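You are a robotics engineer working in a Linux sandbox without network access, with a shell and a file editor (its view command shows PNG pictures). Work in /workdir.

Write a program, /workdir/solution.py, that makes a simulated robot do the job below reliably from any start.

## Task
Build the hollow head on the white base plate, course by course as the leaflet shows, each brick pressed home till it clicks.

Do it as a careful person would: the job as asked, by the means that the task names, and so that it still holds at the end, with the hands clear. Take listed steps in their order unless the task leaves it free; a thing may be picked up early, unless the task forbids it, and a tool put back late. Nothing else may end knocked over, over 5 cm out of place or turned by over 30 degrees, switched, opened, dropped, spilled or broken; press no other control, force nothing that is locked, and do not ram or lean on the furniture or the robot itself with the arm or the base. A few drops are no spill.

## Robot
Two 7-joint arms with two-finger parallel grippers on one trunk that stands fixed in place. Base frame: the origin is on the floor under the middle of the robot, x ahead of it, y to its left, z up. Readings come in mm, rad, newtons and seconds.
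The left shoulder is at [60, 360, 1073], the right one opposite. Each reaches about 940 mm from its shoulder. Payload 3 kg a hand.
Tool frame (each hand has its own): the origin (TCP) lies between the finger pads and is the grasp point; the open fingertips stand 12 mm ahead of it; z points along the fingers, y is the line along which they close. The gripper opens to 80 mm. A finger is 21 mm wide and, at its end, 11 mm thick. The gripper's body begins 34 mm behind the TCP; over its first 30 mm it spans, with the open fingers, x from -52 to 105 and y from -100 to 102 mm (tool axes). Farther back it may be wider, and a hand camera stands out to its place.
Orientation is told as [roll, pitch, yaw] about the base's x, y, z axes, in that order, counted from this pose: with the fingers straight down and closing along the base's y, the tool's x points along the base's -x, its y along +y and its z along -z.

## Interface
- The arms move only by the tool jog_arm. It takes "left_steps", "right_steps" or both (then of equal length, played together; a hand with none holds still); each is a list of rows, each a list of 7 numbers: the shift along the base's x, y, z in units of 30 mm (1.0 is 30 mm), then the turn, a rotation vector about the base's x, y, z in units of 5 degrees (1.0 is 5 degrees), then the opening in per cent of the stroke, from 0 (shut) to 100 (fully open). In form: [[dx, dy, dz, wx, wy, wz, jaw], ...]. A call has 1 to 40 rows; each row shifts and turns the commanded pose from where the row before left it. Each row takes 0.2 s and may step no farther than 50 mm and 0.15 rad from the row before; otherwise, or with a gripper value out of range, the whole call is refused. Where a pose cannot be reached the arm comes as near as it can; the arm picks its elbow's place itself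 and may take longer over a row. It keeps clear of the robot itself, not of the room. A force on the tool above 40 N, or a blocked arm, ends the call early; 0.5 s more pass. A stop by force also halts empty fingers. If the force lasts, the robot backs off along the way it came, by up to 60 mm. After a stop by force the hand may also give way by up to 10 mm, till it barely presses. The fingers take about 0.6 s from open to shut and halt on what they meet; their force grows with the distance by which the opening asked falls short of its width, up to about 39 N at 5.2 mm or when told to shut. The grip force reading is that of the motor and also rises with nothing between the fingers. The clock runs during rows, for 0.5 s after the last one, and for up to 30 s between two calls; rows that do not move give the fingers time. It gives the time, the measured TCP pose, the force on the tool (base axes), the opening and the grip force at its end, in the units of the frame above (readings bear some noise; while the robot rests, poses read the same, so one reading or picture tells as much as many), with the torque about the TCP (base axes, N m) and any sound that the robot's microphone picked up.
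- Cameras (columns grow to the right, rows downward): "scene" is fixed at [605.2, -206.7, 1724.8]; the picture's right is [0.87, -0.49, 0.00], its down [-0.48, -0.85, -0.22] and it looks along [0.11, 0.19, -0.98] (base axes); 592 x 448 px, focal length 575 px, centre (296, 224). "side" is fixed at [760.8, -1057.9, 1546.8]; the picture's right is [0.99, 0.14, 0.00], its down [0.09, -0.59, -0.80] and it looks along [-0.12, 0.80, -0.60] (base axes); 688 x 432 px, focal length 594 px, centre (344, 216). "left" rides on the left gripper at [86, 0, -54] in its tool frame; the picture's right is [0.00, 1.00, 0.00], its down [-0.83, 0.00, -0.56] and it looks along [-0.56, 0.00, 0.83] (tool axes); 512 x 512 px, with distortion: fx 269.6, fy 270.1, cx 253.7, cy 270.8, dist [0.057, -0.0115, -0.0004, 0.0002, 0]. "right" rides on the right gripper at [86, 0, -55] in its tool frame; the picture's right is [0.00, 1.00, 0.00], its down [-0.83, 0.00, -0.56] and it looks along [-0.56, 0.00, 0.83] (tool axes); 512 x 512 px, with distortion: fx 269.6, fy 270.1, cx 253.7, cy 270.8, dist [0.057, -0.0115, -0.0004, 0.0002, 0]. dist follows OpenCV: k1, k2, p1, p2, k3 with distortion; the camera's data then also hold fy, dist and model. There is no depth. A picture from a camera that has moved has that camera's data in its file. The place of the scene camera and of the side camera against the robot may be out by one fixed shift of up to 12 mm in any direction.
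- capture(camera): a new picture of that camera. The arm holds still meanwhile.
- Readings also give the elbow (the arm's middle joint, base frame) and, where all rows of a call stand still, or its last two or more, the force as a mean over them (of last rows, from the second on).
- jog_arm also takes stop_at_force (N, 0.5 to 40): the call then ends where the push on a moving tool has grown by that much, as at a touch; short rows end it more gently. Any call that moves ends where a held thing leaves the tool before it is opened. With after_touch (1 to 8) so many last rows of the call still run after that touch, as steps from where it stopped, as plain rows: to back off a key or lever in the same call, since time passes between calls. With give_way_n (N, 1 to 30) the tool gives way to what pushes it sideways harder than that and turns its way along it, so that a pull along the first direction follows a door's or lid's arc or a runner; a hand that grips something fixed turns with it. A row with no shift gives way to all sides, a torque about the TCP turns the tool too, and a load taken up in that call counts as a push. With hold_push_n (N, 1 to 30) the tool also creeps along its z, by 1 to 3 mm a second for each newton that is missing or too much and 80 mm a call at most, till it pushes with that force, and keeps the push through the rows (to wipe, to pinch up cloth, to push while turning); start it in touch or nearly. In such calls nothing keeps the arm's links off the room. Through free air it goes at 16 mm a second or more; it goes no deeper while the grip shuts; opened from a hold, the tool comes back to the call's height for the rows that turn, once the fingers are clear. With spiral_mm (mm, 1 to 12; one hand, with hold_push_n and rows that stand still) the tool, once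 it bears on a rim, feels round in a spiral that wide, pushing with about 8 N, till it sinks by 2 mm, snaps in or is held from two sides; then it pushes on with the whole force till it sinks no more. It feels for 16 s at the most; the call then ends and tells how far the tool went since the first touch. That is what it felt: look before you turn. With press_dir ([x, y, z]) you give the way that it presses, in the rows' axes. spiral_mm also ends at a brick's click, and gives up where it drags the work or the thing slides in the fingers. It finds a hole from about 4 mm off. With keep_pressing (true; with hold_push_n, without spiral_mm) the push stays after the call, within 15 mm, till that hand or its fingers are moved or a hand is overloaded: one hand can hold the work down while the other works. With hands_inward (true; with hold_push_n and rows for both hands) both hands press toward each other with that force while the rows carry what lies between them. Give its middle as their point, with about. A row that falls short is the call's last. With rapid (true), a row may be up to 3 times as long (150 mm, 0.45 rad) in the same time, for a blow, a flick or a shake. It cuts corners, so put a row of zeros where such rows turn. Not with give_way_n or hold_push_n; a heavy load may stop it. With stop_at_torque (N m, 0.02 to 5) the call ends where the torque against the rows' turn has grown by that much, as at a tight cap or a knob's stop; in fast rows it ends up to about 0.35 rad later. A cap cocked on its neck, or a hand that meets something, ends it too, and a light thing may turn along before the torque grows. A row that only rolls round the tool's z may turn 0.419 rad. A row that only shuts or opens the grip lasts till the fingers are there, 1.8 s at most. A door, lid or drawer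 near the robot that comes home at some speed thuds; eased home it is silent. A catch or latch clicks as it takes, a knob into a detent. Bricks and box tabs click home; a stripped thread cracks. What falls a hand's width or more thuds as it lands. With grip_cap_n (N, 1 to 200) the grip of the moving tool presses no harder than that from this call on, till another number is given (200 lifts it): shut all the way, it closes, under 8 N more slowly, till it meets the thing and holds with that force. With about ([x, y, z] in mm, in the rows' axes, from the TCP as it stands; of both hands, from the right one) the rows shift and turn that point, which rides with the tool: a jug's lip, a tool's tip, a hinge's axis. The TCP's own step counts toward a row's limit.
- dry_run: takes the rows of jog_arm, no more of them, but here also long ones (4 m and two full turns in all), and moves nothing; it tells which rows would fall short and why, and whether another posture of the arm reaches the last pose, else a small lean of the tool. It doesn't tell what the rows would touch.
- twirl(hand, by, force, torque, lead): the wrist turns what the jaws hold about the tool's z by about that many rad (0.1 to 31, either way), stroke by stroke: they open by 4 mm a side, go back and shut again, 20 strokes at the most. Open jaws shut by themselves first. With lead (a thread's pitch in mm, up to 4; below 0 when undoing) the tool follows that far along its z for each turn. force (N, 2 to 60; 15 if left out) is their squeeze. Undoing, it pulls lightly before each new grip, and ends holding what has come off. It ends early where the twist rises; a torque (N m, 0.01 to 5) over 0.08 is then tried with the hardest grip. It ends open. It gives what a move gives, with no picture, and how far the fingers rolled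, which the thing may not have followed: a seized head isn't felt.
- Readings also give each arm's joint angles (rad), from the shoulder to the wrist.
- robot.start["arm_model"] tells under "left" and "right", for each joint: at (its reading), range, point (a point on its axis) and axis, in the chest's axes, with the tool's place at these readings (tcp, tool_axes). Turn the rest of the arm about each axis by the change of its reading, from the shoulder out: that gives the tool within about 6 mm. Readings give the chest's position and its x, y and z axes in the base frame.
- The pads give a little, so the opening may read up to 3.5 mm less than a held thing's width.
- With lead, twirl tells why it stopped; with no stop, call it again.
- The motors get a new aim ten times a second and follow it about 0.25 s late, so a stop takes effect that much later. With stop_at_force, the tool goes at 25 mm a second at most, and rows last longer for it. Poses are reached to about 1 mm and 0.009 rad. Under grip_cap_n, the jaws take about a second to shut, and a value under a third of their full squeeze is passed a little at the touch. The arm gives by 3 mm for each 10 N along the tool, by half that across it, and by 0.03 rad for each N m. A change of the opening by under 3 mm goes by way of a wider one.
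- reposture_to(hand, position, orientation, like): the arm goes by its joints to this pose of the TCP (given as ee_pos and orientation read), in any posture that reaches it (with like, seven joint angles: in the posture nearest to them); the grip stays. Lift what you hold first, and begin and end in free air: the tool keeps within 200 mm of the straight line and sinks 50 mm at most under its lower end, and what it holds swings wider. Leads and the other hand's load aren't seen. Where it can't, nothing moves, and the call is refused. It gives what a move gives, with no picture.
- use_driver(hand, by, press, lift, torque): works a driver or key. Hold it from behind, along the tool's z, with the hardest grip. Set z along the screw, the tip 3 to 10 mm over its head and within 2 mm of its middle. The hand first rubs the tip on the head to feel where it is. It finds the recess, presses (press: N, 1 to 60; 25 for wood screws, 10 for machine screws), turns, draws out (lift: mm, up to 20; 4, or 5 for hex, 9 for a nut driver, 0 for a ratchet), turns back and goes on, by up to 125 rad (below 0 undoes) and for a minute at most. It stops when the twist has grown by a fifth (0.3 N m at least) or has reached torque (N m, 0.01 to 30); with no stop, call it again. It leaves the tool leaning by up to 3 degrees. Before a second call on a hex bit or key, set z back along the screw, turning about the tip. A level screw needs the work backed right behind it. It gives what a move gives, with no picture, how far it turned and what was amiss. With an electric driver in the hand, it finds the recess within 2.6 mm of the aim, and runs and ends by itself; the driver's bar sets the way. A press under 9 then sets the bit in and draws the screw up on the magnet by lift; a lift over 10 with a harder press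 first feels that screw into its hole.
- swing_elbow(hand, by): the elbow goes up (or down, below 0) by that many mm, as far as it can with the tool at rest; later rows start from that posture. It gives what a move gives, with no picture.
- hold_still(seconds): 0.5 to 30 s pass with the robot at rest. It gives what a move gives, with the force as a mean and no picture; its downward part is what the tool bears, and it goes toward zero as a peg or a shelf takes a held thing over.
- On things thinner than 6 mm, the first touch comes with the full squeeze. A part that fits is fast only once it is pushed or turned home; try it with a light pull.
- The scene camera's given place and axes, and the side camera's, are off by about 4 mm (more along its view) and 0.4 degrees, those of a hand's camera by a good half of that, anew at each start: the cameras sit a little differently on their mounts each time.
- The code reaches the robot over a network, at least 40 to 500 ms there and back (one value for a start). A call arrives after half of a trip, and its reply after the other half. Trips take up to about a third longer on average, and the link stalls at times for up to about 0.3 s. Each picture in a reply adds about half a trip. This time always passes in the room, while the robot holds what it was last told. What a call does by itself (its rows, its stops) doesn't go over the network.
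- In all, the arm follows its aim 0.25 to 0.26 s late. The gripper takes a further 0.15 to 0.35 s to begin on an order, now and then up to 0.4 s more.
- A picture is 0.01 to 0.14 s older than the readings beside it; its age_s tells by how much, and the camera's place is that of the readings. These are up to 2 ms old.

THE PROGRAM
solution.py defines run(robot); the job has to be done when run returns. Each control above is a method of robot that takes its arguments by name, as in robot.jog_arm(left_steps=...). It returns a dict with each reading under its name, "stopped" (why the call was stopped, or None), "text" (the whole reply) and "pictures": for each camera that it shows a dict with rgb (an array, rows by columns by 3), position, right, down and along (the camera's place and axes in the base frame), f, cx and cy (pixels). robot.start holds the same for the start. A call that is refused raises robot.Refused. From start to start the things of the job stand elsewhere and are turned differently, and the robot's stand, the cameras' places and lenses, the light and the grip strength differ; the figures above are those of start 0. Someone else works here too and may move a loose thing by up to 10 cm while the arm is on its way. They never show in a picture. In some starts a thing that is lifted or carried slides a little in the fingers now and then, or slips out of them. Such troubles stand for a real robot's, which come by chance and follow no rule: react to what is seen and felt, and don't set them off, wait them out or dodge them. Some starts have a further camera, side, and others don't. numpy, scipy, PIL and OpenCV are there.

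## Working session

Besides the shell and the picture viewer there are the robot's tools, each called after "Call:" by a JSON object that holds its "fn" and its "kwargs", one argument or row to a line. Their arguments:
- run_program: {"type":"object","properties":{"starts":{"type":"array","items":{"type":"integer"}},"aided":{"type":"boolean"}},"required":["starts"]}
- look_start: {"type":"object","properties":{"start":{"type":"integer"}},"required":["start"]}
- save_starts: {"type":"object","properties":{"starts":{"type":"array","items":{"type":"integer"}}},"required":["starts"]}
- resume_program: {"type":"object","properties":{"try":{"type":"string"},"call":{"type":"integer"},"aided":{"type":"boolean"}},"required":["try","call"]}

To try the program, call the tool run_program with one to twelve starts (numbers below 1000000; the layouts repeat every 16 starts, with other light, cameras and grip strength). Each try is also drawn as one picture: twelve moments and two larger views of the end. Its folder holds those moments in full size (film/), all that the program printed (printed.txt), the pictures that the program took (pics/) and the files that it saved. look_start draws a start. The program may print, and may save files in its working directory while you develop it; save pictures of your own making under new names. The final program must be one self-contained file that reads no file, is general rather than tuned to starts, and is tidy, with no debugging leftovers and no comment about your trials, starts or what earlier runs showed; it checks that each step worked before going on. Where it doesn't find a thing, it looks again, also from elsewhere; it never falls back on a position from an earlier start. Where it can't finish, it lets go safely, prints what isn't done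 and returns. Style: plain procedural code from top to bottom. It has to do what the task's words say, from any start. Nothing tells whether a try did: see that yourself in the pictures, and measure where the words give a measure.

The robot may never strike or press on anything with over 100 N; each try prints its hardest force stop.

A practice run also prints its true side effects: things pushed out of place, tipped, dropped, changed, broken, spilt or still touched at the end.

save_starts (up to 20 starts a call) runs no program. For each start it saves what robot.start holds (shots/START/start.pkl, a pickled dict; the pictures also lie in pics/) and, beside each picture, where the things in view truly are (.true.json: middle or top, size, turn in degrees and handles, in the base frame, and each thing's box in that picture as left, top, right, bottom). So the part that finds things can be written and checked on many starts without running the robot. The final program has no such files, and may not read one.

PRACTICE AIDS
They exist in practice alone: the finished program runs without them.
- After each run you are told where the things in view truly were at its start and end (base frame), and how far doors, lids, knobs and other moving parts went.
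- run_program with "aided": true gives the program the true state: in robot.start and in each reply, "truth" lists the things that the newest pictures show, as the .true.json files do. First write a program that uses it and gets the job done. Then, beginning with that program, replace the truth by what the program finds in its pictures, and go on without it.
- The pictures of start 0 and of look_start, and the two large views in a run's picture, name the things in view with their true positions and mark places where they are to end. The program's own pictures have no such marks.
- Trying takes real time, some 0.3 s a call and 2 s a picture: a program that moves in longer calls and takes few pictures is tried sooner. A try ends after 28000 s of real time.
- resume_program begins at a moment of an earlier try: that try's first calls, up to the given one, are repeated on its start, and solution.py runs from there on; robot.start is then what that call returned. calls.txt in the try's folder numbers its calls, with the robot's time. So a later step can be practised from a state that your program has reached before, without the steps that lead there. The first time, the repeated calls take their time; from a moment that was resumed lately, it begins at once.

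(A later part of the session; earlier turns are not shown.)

Call:
{"fn": "run_program", "kwargs": {
  "starts": [45,34,20,25,27,24,16,17,23,26],
  "aided": true
}}

```text
start 45: the program ran to its end; ended at 447 s after 290 calls; force stops 0; side effects: none; picture: runs/023_start45/film.png
truly, at the start (base frame, mm): white base plate middle [336.0, -324.0, 742.0], turned 135.0 degrees; black two-by-four brick middle [433.0, -635.0, 746.0], turned -172.0 degrees; yellow two-by-four brick middle [475.0, -113.0, 746.0], turned -11.0 degrees; black two-by-four brick middle [352.0, -564.0, 746.0], turned -46.0 degrees; black two-by-four brick middle [438.0, -572.0, 746.0], turned -40.0 degrees; black two-by-six brick middle [576.0, -191.0, 746.0], turned -30.0 degrees; black two-by-six brick middle [470.0, -392.0, 746.0], turned -77.0 degrees; black two-by-six brick middle [525.0, -84.0, 746.0], turned 113.0 degrees; black two-by-six brick middle [393.0, -507.0, 746.0], turned -51.0 degrees; black two-by-four brick middle [463.0, -527.0, 746.0], turned -171.0 degrees; black two-by-four brick middle [398.0, -197.0, 746.0], turned -66.0 degrees; black two-by-four brick middle [501.0, -172.0, 746.0], turned -79.0 degrees; yellow two-by-two brick middle [295.0, -176.0, 746.0], turned -85.0 degrees; black two-by-two brick middle [351.0, -59.0, 746.0], turned -67.0 degrees; yellow two-by-two brick middle [341.0, -471.0, 746.0], turned 73.0 degrees; black two-by-four brick middle [404.0, -111.0, 746.0], turned -88.0 degrees
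truly, at the end (base frame, mm): white base plate middle [333.0, -325.0, 742.0], turned 134.0 degrees; black two-by-four brick middle [433.0, -635.0, 746.0], turned -172.0 degrees; yellow two-by-four brick middle [315.0, -341.0, 749.0], turned -46.0 degrees; black two-by-four brick middle [352.0, -564.0, 746.0], turned -46.0 degrees; black two-by-four brick middle [438.0, -572.0, 746.0], turned -40.0 degrees; black two-by-six brick middle [576.0, -191.0, 746.0], turned -30.0 degrees; black two-by-six brick middle [394.0, -238.0, 746.0], turned -42.0 degrees; black two-by-six brick middle [310.0, -335.0, 758.0], turned 134.0 degrees; black two-by-six brick middle [393.0, -507.0, 746.0], turned -51.0 degrees; black two-by-four brick middle [463.0, -527.0, 746.0], turned -171.0 degrees; black two-by-four brick middle [350.0, -308.0, 749.0], turned -46.0 degrees; black two-by-four brick middle [316.0, -307.0, 749.0], turned -136.0 degrees; yellow two-by-two brick middle [295.0, -176.0, 746.0], turned -85.0 degrees; black two-by-two brick middle [351.0, -59.0, 746.0], turned -67.0 degrees; yellow two-by-two brick middle [341.0, -471.0, 746.0], turned 73.0 degrees; black two-by-four brick middle [404.0, -111.0, 746.0], turned -88.0 degrees
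Stopped: a black 2 x 6 brick would not click.
5 of 18 bricks are pressed home.

start 34: the program ran to its end; ended at 709 s after 396 calls; force stops 0; side effects: none; picture: runs/023_start34/film.png
truly, at the start (base frame, mm): white base plate middle [676.0, 111.0, 742.0], turned -44.0 degrees; black two-by-four brick middle [853.0, -32.0, 746.0], turned 103.0 degrees; yellow two-by-four brick middle [587.0, 403.0, 746.0], turned 112.0 degrees; black two-by-four brick middle [778.0, -110.0, 746.0], turned 27.0 degrees; black two-by-four brick middle [866.0, -205.0, 746.0], turned 31.0 degrees; black two-by-six brick middle [609.0, 307.0, 746.0], turned 60.0 degrees; black two-by-six brick middle [749.0, 13.0, 746.0], turned -137.0 degrees; black two-by-six brick middle [668.0, 351.0, 746.0], turned 160.0 degrees; black two-by-six brick middle [654.0, 16.0, 746.0], turned -48.0 degrees; black two-by-four brick middle [871.0, 79.0, 746.0], turned 14.0 degrees; black two-by-four brick middle [650.0, 213.0, 746.0], turned -139.0 degrees; black two-by-four brick middle [547.0, 259.0, 746.0], turned -71.0 degrees; yellow two-by-two brick middle [459.0, 164.0, 746.0], turned -28.0 degrees; black two-by-two brick middle [403.0, 249.0, 746.0], turned 164.0 degrees; yellow two-by-two brick middle [763.0, -40.0, 746.0], turned 29.0 degrees; black two-by-four brick middle [538.0, 178.0, 746.0], turned 66.0 degrees
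truly, at the end (base frame, mm): white base plate middle [677.0, 115.0, 742.0], turned -43.0 degrees; black two-by-four brick middle [853.0, -32.0, 746.0], turned 103.0 degrees; yellow two-by-four brick middle [660.0, 97.0, 749.0], turned 137.0 degrees; black two-by-four brick middle [778.0, -110.0, 746.0], turned 27.0 degrees; black two-by-four brick middle [866.0, -205.0, 746.0], turned 31.0 degrees; black two-by-six brick middle [699.0, 127.0, 758.0], turned -43.0 degrees; black two-by-six brick middle [654.0, 103.0, 758.0], turned 137.0 degrees; black two-by-six brick middle [653.0, 150.0, 753.0], turned -133.0 degrees; black two-by-six brick middle [682.0, -64.0, 746.0], turned -57.0 degrees; black two-by-four brick middle [871.0, 79.0, 746.0], turned 14.0 degrees; black two-by-four brick middle [693.0, 133.0, 749.0], turned 137.0 degrees; black two-by-four brick middle [694.0, 99.0, 749.0], turned 47.0 degrees; yellow two-by-two brick middle [459.0, 164.0, 746.0], turned -28.0 degrees; black two-by-two brick middle [403.0, 249.0, 746.0], turned 164.0 degrees; yellow two-by-two brick middle [763.0, -40.0, 746.0], turned 29.0 degrees; black two-by-four brick middle [659.0, 131.0, 749.0], turned 47.0 degrees
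Stopped: a black 2 x 6 brick would not click.
6 of 18 bricks are pressed home.

start 20: the program ran to its end; ended at 1101 s after 471 calls; force stops 1, the hardest at 40 N; side effects: none; picture: runs/023_start20/film.png
truly, at the start (base frame, mm): white base plate middle [512.0, 103.0, 742.0], turned 30.0 degrees; black two-by-four brick middle [670.0, -91.0, 746.0], turned -62.0 degrees; yellow two-by-four brick middle [489.0, 255.0, 746.0], turned -35.0 degrees; black two-by-four brick middle [641.0, -157.0, 746.0], turned 3.0 degrees; black two-by-four brick middle [744.0, -102.0, 746.0], turned -171.0 degrees; black two-by-six brick middle [570.0, 269.0, 746.0], turned 164.0 degrees; black two-by-six brick middle [524.0, -34.0, 746.0], turned -30.0 degrees; black two-by-six brick middle [538.0, 386.0, 746.0], turned 117.0 degrees; black two-by-six brick middle [597.0, -59.0, 746.0], turned 147.0 degrees; black two-by-four brick middle [696.0, 15.0, 746.0], turned 121.0 degrees; black two-by-four brick middle [542.0, 211.0, 746.0], turned -75.0 degrees; black two-by-four brick middle [405.0, 310.0, 746.0], turned 43.0 degrees; yellow two-by-two brick middle [423.0, 136.0, 746.0], turned -19.0 degrees; black two-by-two brick middle [341.0, 193.0, 746.0], turned -32.0 degrees; yellow two-by-two brick middle [660.0, 88.0, 746.0], turned 138.0 degrees; black two-by-four brick middle [403.0, 201.0, 746.0], turned -49.0 degrees
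truly, at the end (base frame, mm): white base plate middle [550.0, 132.0, 742.0], turned -91.0 degrees; black two-by-four brick middle [670.0, -91.0, 746.0], turned -62.0 degrees; yellow two-by-four brick middle [526.0, 133.0, 749.0], turned -91.0 degrees; black two-by-four brick middle [641.0, -157.0, 746.0], turned 3.0 degrees; black two-by-four brick middle [744.0, -102.0, 746.0], turned -171.0 degrees; black two-by-six brick middle [569.0, 264.0, 746.0], turned 162.0 degrees; black two-by-six brick middle [524.0, -34.0, 746.0], turned -30.0 degrees; black two-by-six brick middle [538.0, 386.0, 746.0], turned 117.0 degrees; black two-by-six brick middle [597.0, -59.0, 746.0], turned 147.0 degrees; black two-by-four brick middle [696.0, 15.0, 746.0], turned 121.0 degrees; black two-by-four brick middle [574.0, 132.0, 749.0], turned -91.0 degrees; black two-by-four brick middle [405.0, 310.0, 746.0], turned 43.0 degrees; yellow two-by-two brick middle [423.0, 136.0, 746.0], turned -19.0 degrees; black two-by-two brick middle [341.0, 193.0, 746.0], turned -32.0 degrees; yellow two-by-two brick middle [660.0, 88.0, 746.0], turned 138.0 degrees; black two-by-four brick middle [403.0, 201.0, 746.0], turned -49.0 degrees
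Stopped: dev: too many calls for one part.
1 of 18 bricks are pressed home.

start 25: the program ran to its end; ended at 1439 s after 726 calls; force stops 0; side effects: none; picture: runs/023_start25/film.png
truly, at the start (base frame, mm): white base plate middle [659.0, 127.0, 742.0], turned -47.0 degrees; black two-by-four brick middle [747.0, -21.0, 746.0], turned 150.0 degrees; yellow two-by-four brick middle [559.0, 362.0, 746.0], turned 161.0 degrees; black two-by-four brick middle [841.0, -94.0, 746.0], turned -170.0 degrees; black two-by-four brick middle [802.0, -54.0, 746.0], turned 27.0 degrees; black two-by-six brick middle [613.0, 318.0, 746.0], turned -162.0 degrees; black two-by-six brick middle [722.0, 56.0, 746.0], turned -93.0 degrees; black two-by-six brick middle [517.0, 419.0, 746.0], turned -174.0 degrees; black two-by-six brick middle [660.0, 5.0, 746.0], turned -49.0 degrees; black two-by-four brick middle [795.0, 130.0, 746.0], turned -140.0 degrees; black two-by-four brick middle [599.0, 45.0, 746.0], turned 152.0 degrees; black two-by-four brick middle [551.0, 167.0, 746.0], turned -74.0 degrees; yellow two-by-two brick middle [458.0, 204.0, 746.0], turned -119.0 degrees; black two-by-two brick middle [551.0, 301.0, 746.0], turned -149.0 degrees; yellow two-by-two brick middle [761.0, 197.0, 746.0], turned 66.0 degrees; black two-by-four brick middle [508.0, 226.0, 746.0], turned 62.0 degrees
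truly, at the end (base frame, mm): white base plate middle [653.0, 127.0, 742.0], turned -48.0 degrees; black two-by-four brick middle [637.0, 145.0, 749.0], turned -138.0 degrees; yellow two-by-four brick middle [670.0, 143.0, 749.0], turned 132.0 degrees; black two-by-four brick middle [841.0, -94.0, 746.0], turned -170.0 degrees; black two-by-four brick middle [637.0, 145.0, 768.0], turned -138.0 degrees; black two-by-six brick middle [630.0, 117.0, 758.0], turned 132.0 degrees; black two-by-six brick middle [676.0, 137.0, 758.0], turned -48.0 degrees; black two-by-six brick middle [663.0, 104.0, 758.0], turned -138.0 degrees; black two-by-six brick middle [642.0, 150.0, 758.0], turned 42.0 degrees; black two-by-four brick middle [669.0, 109.0, 749.0], turned -138.0 degrees; black two-by-four brick middle [635.0, 111.0, 768.0], turned 132.0 degrees; black two-by-four brick middle [669.0, 109.0, 768.0], turned 42.0 degrees; yellow two-by-two brick middle [660.0, 155.0, 768.0], turned -48.0 degrees; black two-by-two brick middle [653.0, 133.0, 749.0], turned -49.0 degrees; yellow two-by-two brick middle [681.0, 131.0, 768.0], turned -138.0 degrees; black two-by-four brick middle [635.0, 111.0, 749.0], turned -48.0 degrees
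Stopped: no black 2 x 2 brick could be taken.
13 of 18 bricks are pressed home.

start 27: the program ran to its end; ended at 888 s after 493 calls; force stops 0; side effects: none; picture: runs/023_start27/film.png
truly, at the start (base frame, mm): white base plate middle [602.0, 28.0, 742.0], turned 165.0 degrees; black two-by-four brick middle [661.0, -249.0, 746.0], turned -30.0 degrees; yellow two-by-four brick middle [360.0, 275.0, 746.0], turned -50.0 degrees; black two-by-four brick middle [704.0, -202.0, 746.0], turned -53.0 degrees; black two-by-four brick middle [727.0, -27.0, 746.0], turned 120.0 degrees; black two-by-six brick middle [521.0, 186.0, 746.0], turned 107.0 degrees; black two-by-six brick middle [649.0, -98.0, 746.0], turned -41.0 degrees; black two-by-six brick middle [454.0, 330.0, 746.0], turned 169.0 degrees; black two-by-six brick middle [585.0, -166.0, 746.0], turned -31.0 degrees; black two-by-four brick middle [766.0, -81.0, 746.0], turned 46.0 degrees; black two-by-four brick middle [407.0, 9.0, 746.0], turned -178.0 degrees; black two-by-four brick middle [468.0, 219.0, 746.0], turned -53.0 degrees; yellow two-by-two brick middle [404.0, 72.0, 746.0], turned 109.0 degrees; black two-by-two brick middle [423.0, 196.0, 746.0], turned 26.0 degrees; yellow two-by-two brick middle [614.0, -123.0, 746.0], turned -138.0 degrees; black two-by-four brick middle [327.0, 113.0, 746.0], turned 27.0 degrees
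truly, at the end (base frame, mm): white base plate middle [613.0, 34.0, 742.0], turned 161.0 degrees; black two-by-four brick middle [661.0, -249.0, 746.0], turned -30.0 degrees; yellow two-by-four brick middle [605.0, 11.0, 749.0], turned -19.0 degrees; black two-by-four brick middle [704.0, -202.0, 746.0], turned -53.0 degrees; black two-by-four brick middle [621.0, 57.0, 749.0], turned 161.0 degrees; black two-by-six brick middle [593.0, 49.0, 758.0], turned 71.0 degrees; black two-by-six brick middle [598.0, 14.0, 758.0], turned -19.0 degrees; black two-by-six brick middle [633.0, 19.0, 758.0], turned 71.0 degrees; black two-by-six brick middle [628.0, 54.0, 758.0], turned -19.0 degrees; black two-by-four brick middle [550.0, 147.0, 746.0], turned 166.0 degrees; black two-by-four brick middle [590.0, 42.0, 749.0], turned 71.0 degrees; black two-by-four brick middle [636.0, 26.0, 749.0], turned -109.0 degrees; yellow two-by-two brick middle [404.0, 72.0, 746.0], turned 109.0 degrees; black two-by-two brick middle [423.0, 196.0, 746.0], turned 26.0 degrees; yellow two-by-two brick middle [614.0, -123.0, 746.0], turned -138.0 degrees; black two-by-four brick middle [631.0, 49.0, 770.0], turned -19.0 degrees
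Stopped: a black 2 x 4 brick would not click.
8 of 18 bricks are pressed home.

start 24: the program ran to its end; ended at 1158 s after 722 calls; force stops 0; side effects: none; picture: runs/023_start24/film.png
truly, at the start (base frame, mm): white base plate middle [654.0, -65.0, 742.0], turned -54.0 degrees; black two-by-four brick middle [746.0, -252.0, 746.0], turned 140.0 degrees; yellow two-by-four brick middle [503.0, 127.0, 746.0], turned 83.0 degrees; black two-by-four brick middle [730.0, -208.0, 746.0], turned 51.0 degrees; black two-by-four brick middle [804.0, -265.0, 746.0], turned 170.0 degrees; black two-by-six brick middle [568.0, 148.0, 746.0], turned 28.0 degrees; black two-by-six brick middle [727.0, -139.0, 746.0], turned 68.0 degrees; black two-by-six brick middle [554.0, 241.0, 746.0], turned -57.0 degrees; black two-by-six brick middle [674.0, -232.0, 746.0], turned -177.0 degrees; black two-by-four brick middle [816.0, -177.0, 746.0], turned 130.0 degrees; black two-by-four brick middle [501.0, -24.0, 746.0], turned -29.0 degrees; black two-by-four brick middle [585.0, 77.0, 746.0], turned -171.0 degrees; yellow two-by-two brick middle [525.0, 80.0, 746.0], turned -44.0 degrees; black two-by-two brick middle [507.0, 202.0, 746.0], turned -82.0 degrees; yellow two-by-two brick middle [785.0, -113.0, 746.0], turned -38.0 degrees; black two-by-four brick middle [525.0, 12.0, 746.0], turned -45.0 degrees
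truly, at the end (base frame, mm): white base plate middle [664.0, -57.0, 742.0], turned -56.0 degrees; black two-by-four brick middle [651.0, -37.0, 768.0], turned -146.0 degrees; yellow two-by-four brick middle [644.0, -70.0, 749.0], turned -56.0 degrees; black two-by-four brick middle [677.0, -77.0, 749.0], turned 34.0 degrees; black two-by-four brick middle [804.0, -265.0, 746.0], turned 170.0 degrees; black two-by-six brick middle [671.0, -81.0, 758.0], turned 34.0 degrees; black two-by-six brick middle [640.0, -63.0, 758.0], turned -56.0 degrees; black two-by-six brick middle [688.0, -50.0, 758.0], turned 124.0 degrees; black two-by-six brick middle [657.0, -32.0, 758.0], turned -146.0 degrees; black two-by-four brick middle [684.0, -43.0, 768.0], turned 124.0 degrees; black two-by-four brick middle [651.0, -37.0, 749.0], turned 34.0 degrees; black two-by-four brick middle [585.0, 77.0, 746.0], turned -171.0 degrees; yellow two-by-two brick middle [525.0, 80.0, 746.0], turned -44.0 degrees; black two-by-two brick middle [507.0, 202.0, 746.0], turned -82.0 degrees; yellow two-by-two brick middle [785.0, -113.0, 746.0], turned -38.0 degrees; black two-by-four brick middle [684.0, -43.0, 749.0], turned -56.0 degrees
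Stopped: a black 2 x 4 brick would not click.
10 of 18 bricks are pressed home.

start 16: the program ran to its end; ended at 662 s after 372 calls; force stops 0; side effects: none; picture: runs/023_start16/film.png
truly, at the start (base frame, mm): white base plate middle [637.0, -100.0, 742.0], turned -43.0 degrees; black two-by-four brick middle [749.0, -267.0, 746.0], turned 108.0 degrees; yellow two-by-four brick middle [574.0, 106.0, 746.0], turned -97.0 degrees; black two-by-four brick middle [802.0, -309.0, 746.0], turned 10.0 degrees; black two-by-four brick middle [843.0, -155.0, 746.0], turned -121.0 degrees; black two-by-six brick middle [621.0, 29.0, 746.0], turned 50.0 degrees; black two-by-six brick middle [751.0, -168.0, 746.0], turned 50.0 degrees; black two-by-six brick middle [565.0, 179.0, 746.0], turned -21.0 degrees; black two-by-six brick middle [701.0, -219.0, 746.0], turned -48.0 degrees; black two-by-four brick middle [759.0, -70.0, 746.0], turned 102.0 degrees; black two-by-four brick middle [539.0, -11.0, 746.0], turned -159.0 degrees; black two-by-four brick middle [502.0, 87.0, 746.0], turned -3.0 degrees; yellow two-by-two brick middle [481.0, -37.0, 746.0], turned -175.0 degrees; black two-by-two brick middle [417.0, 108.0, 746.0], turned 137.0 degrees; yellow two-by-two brick middle [703.0, 6.0, 746.0], turned 82.0 degrees; black two-by-four brick middle [483.0, 38.0, 746.0], turned -59.0 degrees
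truly, at the end (base frame, mm): white base plate middle [641.0, -99.0, 742.0], turned -44.0 degrees; black two-by-four brick middle [661.0, -87.0, 770.0], turned 134.0 degrees; yellow two-by-four brick middle [624.0, -116.0, 749.0], turned 136.0 degrees; black two-by-four brick middle [802.0, -309.0, 746.0], turned 10.0 degrees; black two-by-four brick middle [843.0, -155.0, 746.0], turned -121.0 degrees; black two-by-six brick middle [618.0, -111.0, 758.0], turned -44.0 degrees; black two-by-six brick middle [663.0, -87.0, 758.0], turned -44.0 degrees; black two-by-six brick middle [652.0, -121.0, 758.0], turned 46.0 degrees; black two-by-six brick middle [629.0, -77.0, 758.0], turned 46.0 degrees; black two-by-four brick middle [657.0, -82.0, 749.0], turned -44.0 degrees; black two-by-four brick middle [624.0, -82.0, 749.0], turned -134.0 degrees; black two-by-four brick middle [502.0, 87.0, 746.0], turned -3.0 degrees; yellow two-by-two brick middle [481.0, -37.0, 746.0], turned -175.0 degrees; black two-by-two brick middle [417.0, 108.0, 746.0], turned 137.0 degrees; yellow two-by-two brick middle [703.0, 6.0, 746.0], turned 82.0 degrees; black two-by-four brick middle [744.0, -57.0, 746.0], turned 135.0 degrees
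Stopped: a black 2 x 4 brick would not click.
8 of 18 bricks are pressed home.

start 17: the program ran to its end; ended at 936 s after 456 calls; force stops 1, the hardest at 40 N; side effects: none; picture: runs/023_start17/film.png
truly, at the start (base frame, mm): white base plate middle [624.0, -20.0, 742.0], turned -94.0 degrees; black two-by-four brick middle [633.0, -123.0, 746.0], turned 144.0 degrees; yellow two-by-four brick middle [673.0, 248.0, 746.0], turned 109.0 degrees; black two-by-four brick middle [556.0, -195.0, 746.0], turned -41.0 degrees; black two-by-four brick middle [759.0, -246.0, 746.0], turned 17.0 degrees; black two-by-six brick middle [740.0, 67.0, 746.0], turned 102.0 degrees; black two-by-six brick middle [724.0, -8.0, 746.0], turned -24.0 degrees; black two-by-six brick middle [808.0, 274.0, 746.0], turned -172.0 degrees; black two-by-six brick middle [560.0, -112.0, 746.0], turned 157.0 degrees; black two-by-four brick middle [810.0, -65.0, 746.0], turned 116.0 degrees; black two-by-four brick middle [648.0, 139.0, 746.0], turned -119.0 degrees; black two-by-four brick middle [758.0, 155.0, 746.0], turned -179.0 degrees; yellow two-by-two brick middle [562.0, 151.0, 746.0], turned -134.0 degrees; black two-by-two brick middle [591.0, 269.0, 746.0], turned -89.0 degrees; yellow two-by-two brick middle [689.0, -177.0, 746.0], turned -163.0 degrees; black two-by-four brick middle [580.0, 211.0, 746.0], turned 21.0 degrees
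truly, at the end (base frame, mm): white base plate middle [554.0, -26.0, 742.0], turned 52.0 degrees; black two-by-four brick middle [536.0, -11.0, 749.0], turned 52.0 degrees; yellow two-by-four brick middle [573.0, -41.0, 749.0], turned -128.0 degrees; black two-by-four brick middle [540.0, -45.0, 749.0], turned 142.0 degrees; black two-by-four brick middle [759.0, -246.0, 746.0], turned 17.0 degrees; black two-by-six brick middle [740.0, 67.0, 746.0], turned 102.0 degrees; black two-by-six brick middle [724.0, -8.0, 746.0], turned -24.0 degrees; black two-by-six brick middle [808.0, 274.0, 746.0], turned -172.0 degrees; black two-by-six brick middle [560.0, -112.0, 746.0], turned 157.0 degrees; black two-by-four brick middle [810.0, -65.0, 746.0], turned 116.0 degrees; black two-by-four brick middle [648.0, 139.0, 746.0], turned -119.0 degrees; black two-by-four brick middle [758.0, 155.0, 746.0], turned -179.0 degrees; yellow two-by-two brick middle [562.0, 151.0, 746.0], turned -134.0 degrees; black two-by-two brick middle [591.0, 269.0, 746.0], turned -89.0 degrees; yellow two-by-two brick middle [689.0, -177.0, 746.0], turned -163.0 degrees; black two-by-four brick middle [570.0, -4.0, 751.0], turned 137.0 degrees
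Stopped: no black 2 x 4 brick could be taken.
3 of 18 bricks are pressed home.

start 23: the program ran to its end; ended at 1507 s after 796 calls; force stops 2, the hardest at 40 N; side effects: none; picture: runs/023_start23/film.png
truly, at the start (base frame, mm): white base plate middle [552.0, 0.0, 742.0], turned 139.0 degrees; black two-by-four brick middle [686.0, -207.0, 746.0], turned 136.0 degrees; yellow two-by-four brick middle [462.0, 208.0, 746.0], turned 55.0 degrees; black two-by-four brick middle [738.0, -192.0, 746.0], turned -117.0 degrees; black two-by-four brick middle [620.0, -80.0, 746.0], turned 55.0 degrees; black two-by-six brick middle [556.0, 173.0, 746.0], turned -7.0 degrees; black two-by-six brick middle [690.0, 33.0, 746.0], turned -45.0 degrees; black two-by-six brick middle [514.0, 278.0, 746.0], turned 166.0 degrees; black two-by-six brick middle [513.0, -91.0, 746.0], turned 85.0 degrees; black two-by-four brick middle [706.0, -134.0, 746.0], turned 132.0 degrees; black two-by-four brick middle [452.0, 116.0, 746.0], turned -127.0 degrees; black two-by-four brick middle [591.0, 213.0, 746.0], turned -32.0 degrees; yellow two-by-two brick middle [510.0, 102.0, 746.0], turned -66.0 degrees; black two-by-two brick middle [308.0, 159.0, 746.0], turned -70.0 degrees; yellow two-by-two brick middle [708.0, -70.0, 746.0], turned -121.0 degrees; black two-by-four brick middle [380.0, 218.0, 746.0], turned -33.0 degrees
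truly, at the end (base frame, mm): white base plate middle [543.0, 21.0, 742.0], turned 144.0 degrees; black two-by-four brick middle [562.0, 7.0, 768.0], turned -126.0 degrees; yellow two-by-four brick middle [529.0, 2.0, 749.0], turned -36.0 degrees; black two-by-four brick middle [738.0, -192.0, 746.0], turned -117.0 degrees; black two-by-four brick middle [557.0, 41.0, 749.0], turned 144.0 degrees; black two-by-six brick middle [528.0, 42.0, 758.0], turned 54.0 degrees; black two-by-six brick middle [563.0, 36.0, 758.0], turned -36.0 degrees; black two-by-six brick middle [557.0, 1.0, 758.0], turned -126.0 degrees; black two-by-six brick middle [522.0, 7.0, 758.0], turned 144.0 degrees; black two-by-four brick middle [557.0, 41.0, 768.0], turned 144.0 degrees; black two-by-four brick middle [524.0, 36.0, 749.0], turned -126.0 degrees; black two-by-four brick middle [524.0, 36.0, 768.0], turned 54.0 degrees; yellow two-by-two brick middle [516.0, 12.0, 768.0], turned 54.0 degrees; black two-by-two brick middle [528.0, 1.0, 770.0], turned -36.0 degrees; yellow two-by-two brick middle [542.0, -7.0, 768.0], turned -126.0 degrees; black two-by-four brick middle [380.0, 218.0, 746.0], turned -33.0 degrees
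Stopped: the brick between the eyes did not click.
13 of 18 bricks are pressed home.

start 26: the program ran to its end; ended at 733 s after 421 calls; force stops 0; side effects: none; picture: runs/023_start26/film.png
truly, at the start (base frame, mm): white base plate middle [591.0, -85.0, 742.0], turned -66.0 degrees; black two-by-four brick middle [785.0, -89.0, 746.0], turned 100.0 degrees; yellow two-by-four brick middle [347.0, 102.0, 746.0], turned -78.0 degrees; black two-by-four brick middle [693.0, -262.0, 746.0], turned -144.0 degrees; black two-by-four brick middle [734.0, -220.0, 746.0], turned -38.0 degrees; black two-by-six brick middle [559.0, 118.0, 746.0], turned -33.0 degrees; black two-by-six brick middle [690.0, -173.0, 746.0], turned -48.0 degrees; black two-by-six brick middle [512.0, 185.0, 746.0], turned 51.0 degrees; black two-by-six brick middle [649.0, -234.0, 746.0], turned 28.0 degrees; black two-by-four brick middle [772.0, -13.0, 746.0], turned 109.0 degrees; black two-by-four brick middle [494.0, 2.0, 746.0], turned 148.0 degrees; black two-by-four brick middle [514.0, 61.0, 746.0], turned -18.0 degrees; yellow two-by-two brick middle [421.0, 4.0, 746.0], turned 13.0 degrees; black two-by-two brick middle [438.0, 195.0, 746.0], turned -135.0 degrees; yellow two-by-two brick middle [727.0, -144.0, 746.0], turned -127.0 degrees; black two-by-four brick middle [463.0, 129.0, 746.0], turned -32.0 degrees
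truly, at the end (base frame, mm): white base plate middle [603.0, -79.0, 742.0], turned -66.0 degrees; black two-by-four brick middle [613.0, -101.0, 749.0], turned 24.0 degrees; yellow two-by-four brick middle [581.0, -89.0, 749.0], turned -66.0 degrees; black two-by-four brick middle [589.0, -55.0, 770.0], turned -153.0 degrees; black two-by-four brick middle [625.0, -69.0, 768.0], turned 114.0 degrees; black two-by-six brick middle [628.0, -76.0, 758.0], turned 114.0 degrees; black two-by-six brick middle [578.0, -81.0, 758.0], turned 114.0 degrees; black two-by-six brick middle [601.0, -54.0, 758.0], turned 24.0 degrees; black two-by-six brick middle [606.0, -104.0, 758.0], turned 24.0 degrees; black two-by-four brick middle [772.0, -13.0, 746.0], turned 109.0 degrees; black two-by-four brick middle [625.0, -69.0, 749.0], turned -66.0 degrees; black two-by-four brick middle [593.0, -57.0, 749.0], turned 24.0 degrees; yellow two-by-two brick middle [421.0, 4.0, 746.0], turned 13.0 degrees; black two-by-two brick middle [438.0, 195.0, 746.0], turned -135.0 degrees; yellow two-by-two brick middle [727.0, -144.0, 746.0], turned -127.0 degrees; black two-by-four brick middle [463.0, 129.0, 746.0], turned -32.0 degrees
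Stopped: a black 2 x 4 brick would not click.
9 of 18 bricks are pressed home.
```

```bash
cd /workdir/dev; ls; wc -l p*.py; cat mk.py
```

```text
e0.py
e1.py
ed.py
ev.sh
lib.py
mk.py
mkx.py
old
p1_head.py
p2_vision.py
p3_motion.py
p4_find.py
p5_build.py
p9_dev.py
rect_leaf.py
show.py
st.py
t0.py
t1.py
t2.py
t3.py
t4.py
t5.py
t6.py
t7.py
t8.py
t9.py
truth.py
u1.py
u2.py
u3.py
u4.py
u5.py
u6.py
u7.py
u8.py
u9.py
v0.py
v1.py
w1.py
w2.py
w3.py
w4.py
w5.py
x0.py
x1.py
xb.py
  151 p1_head.py
  322 p2_vision.py
  220 p3_motion.py
  240 p4_find.py
  439 p5_build.py
   96 p9_dev.py
 1468 total
import sys,re
# mk.py final | dev [limit] [state.pkl]
src=''.join(open(f'/workdir/dev/{p}.py').read() for p in('p1_head','p2_vision','p3_motion','p4_find','p5_build'))
if sys.argv[1]=='final':
    src=''.join(l for l in src.splitlines(True) if '#DBG' not in l)
else:
    src+=open('/workdir/dev/p9_dev.py').read()
    src+=f"\n\nLIMIT = {sys.argv[2] if len(sys.argv)>2 else 99}\nRESUME = {open(sys.argv[3],'rb').read().hex() if len(sys.argv)>3 else ''!r}\n"
import os
if sys.argv[1]!='final': src+=f"DROP = {os.environ.get('DROP','None')}\n"+open(os.environ.get('EXTRA','/dev/null')).read()
compile(src,'solution.py','exec')
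open('/workdir/solution.py','w').write(src);print(len(src.splitlines()),'lines')
```

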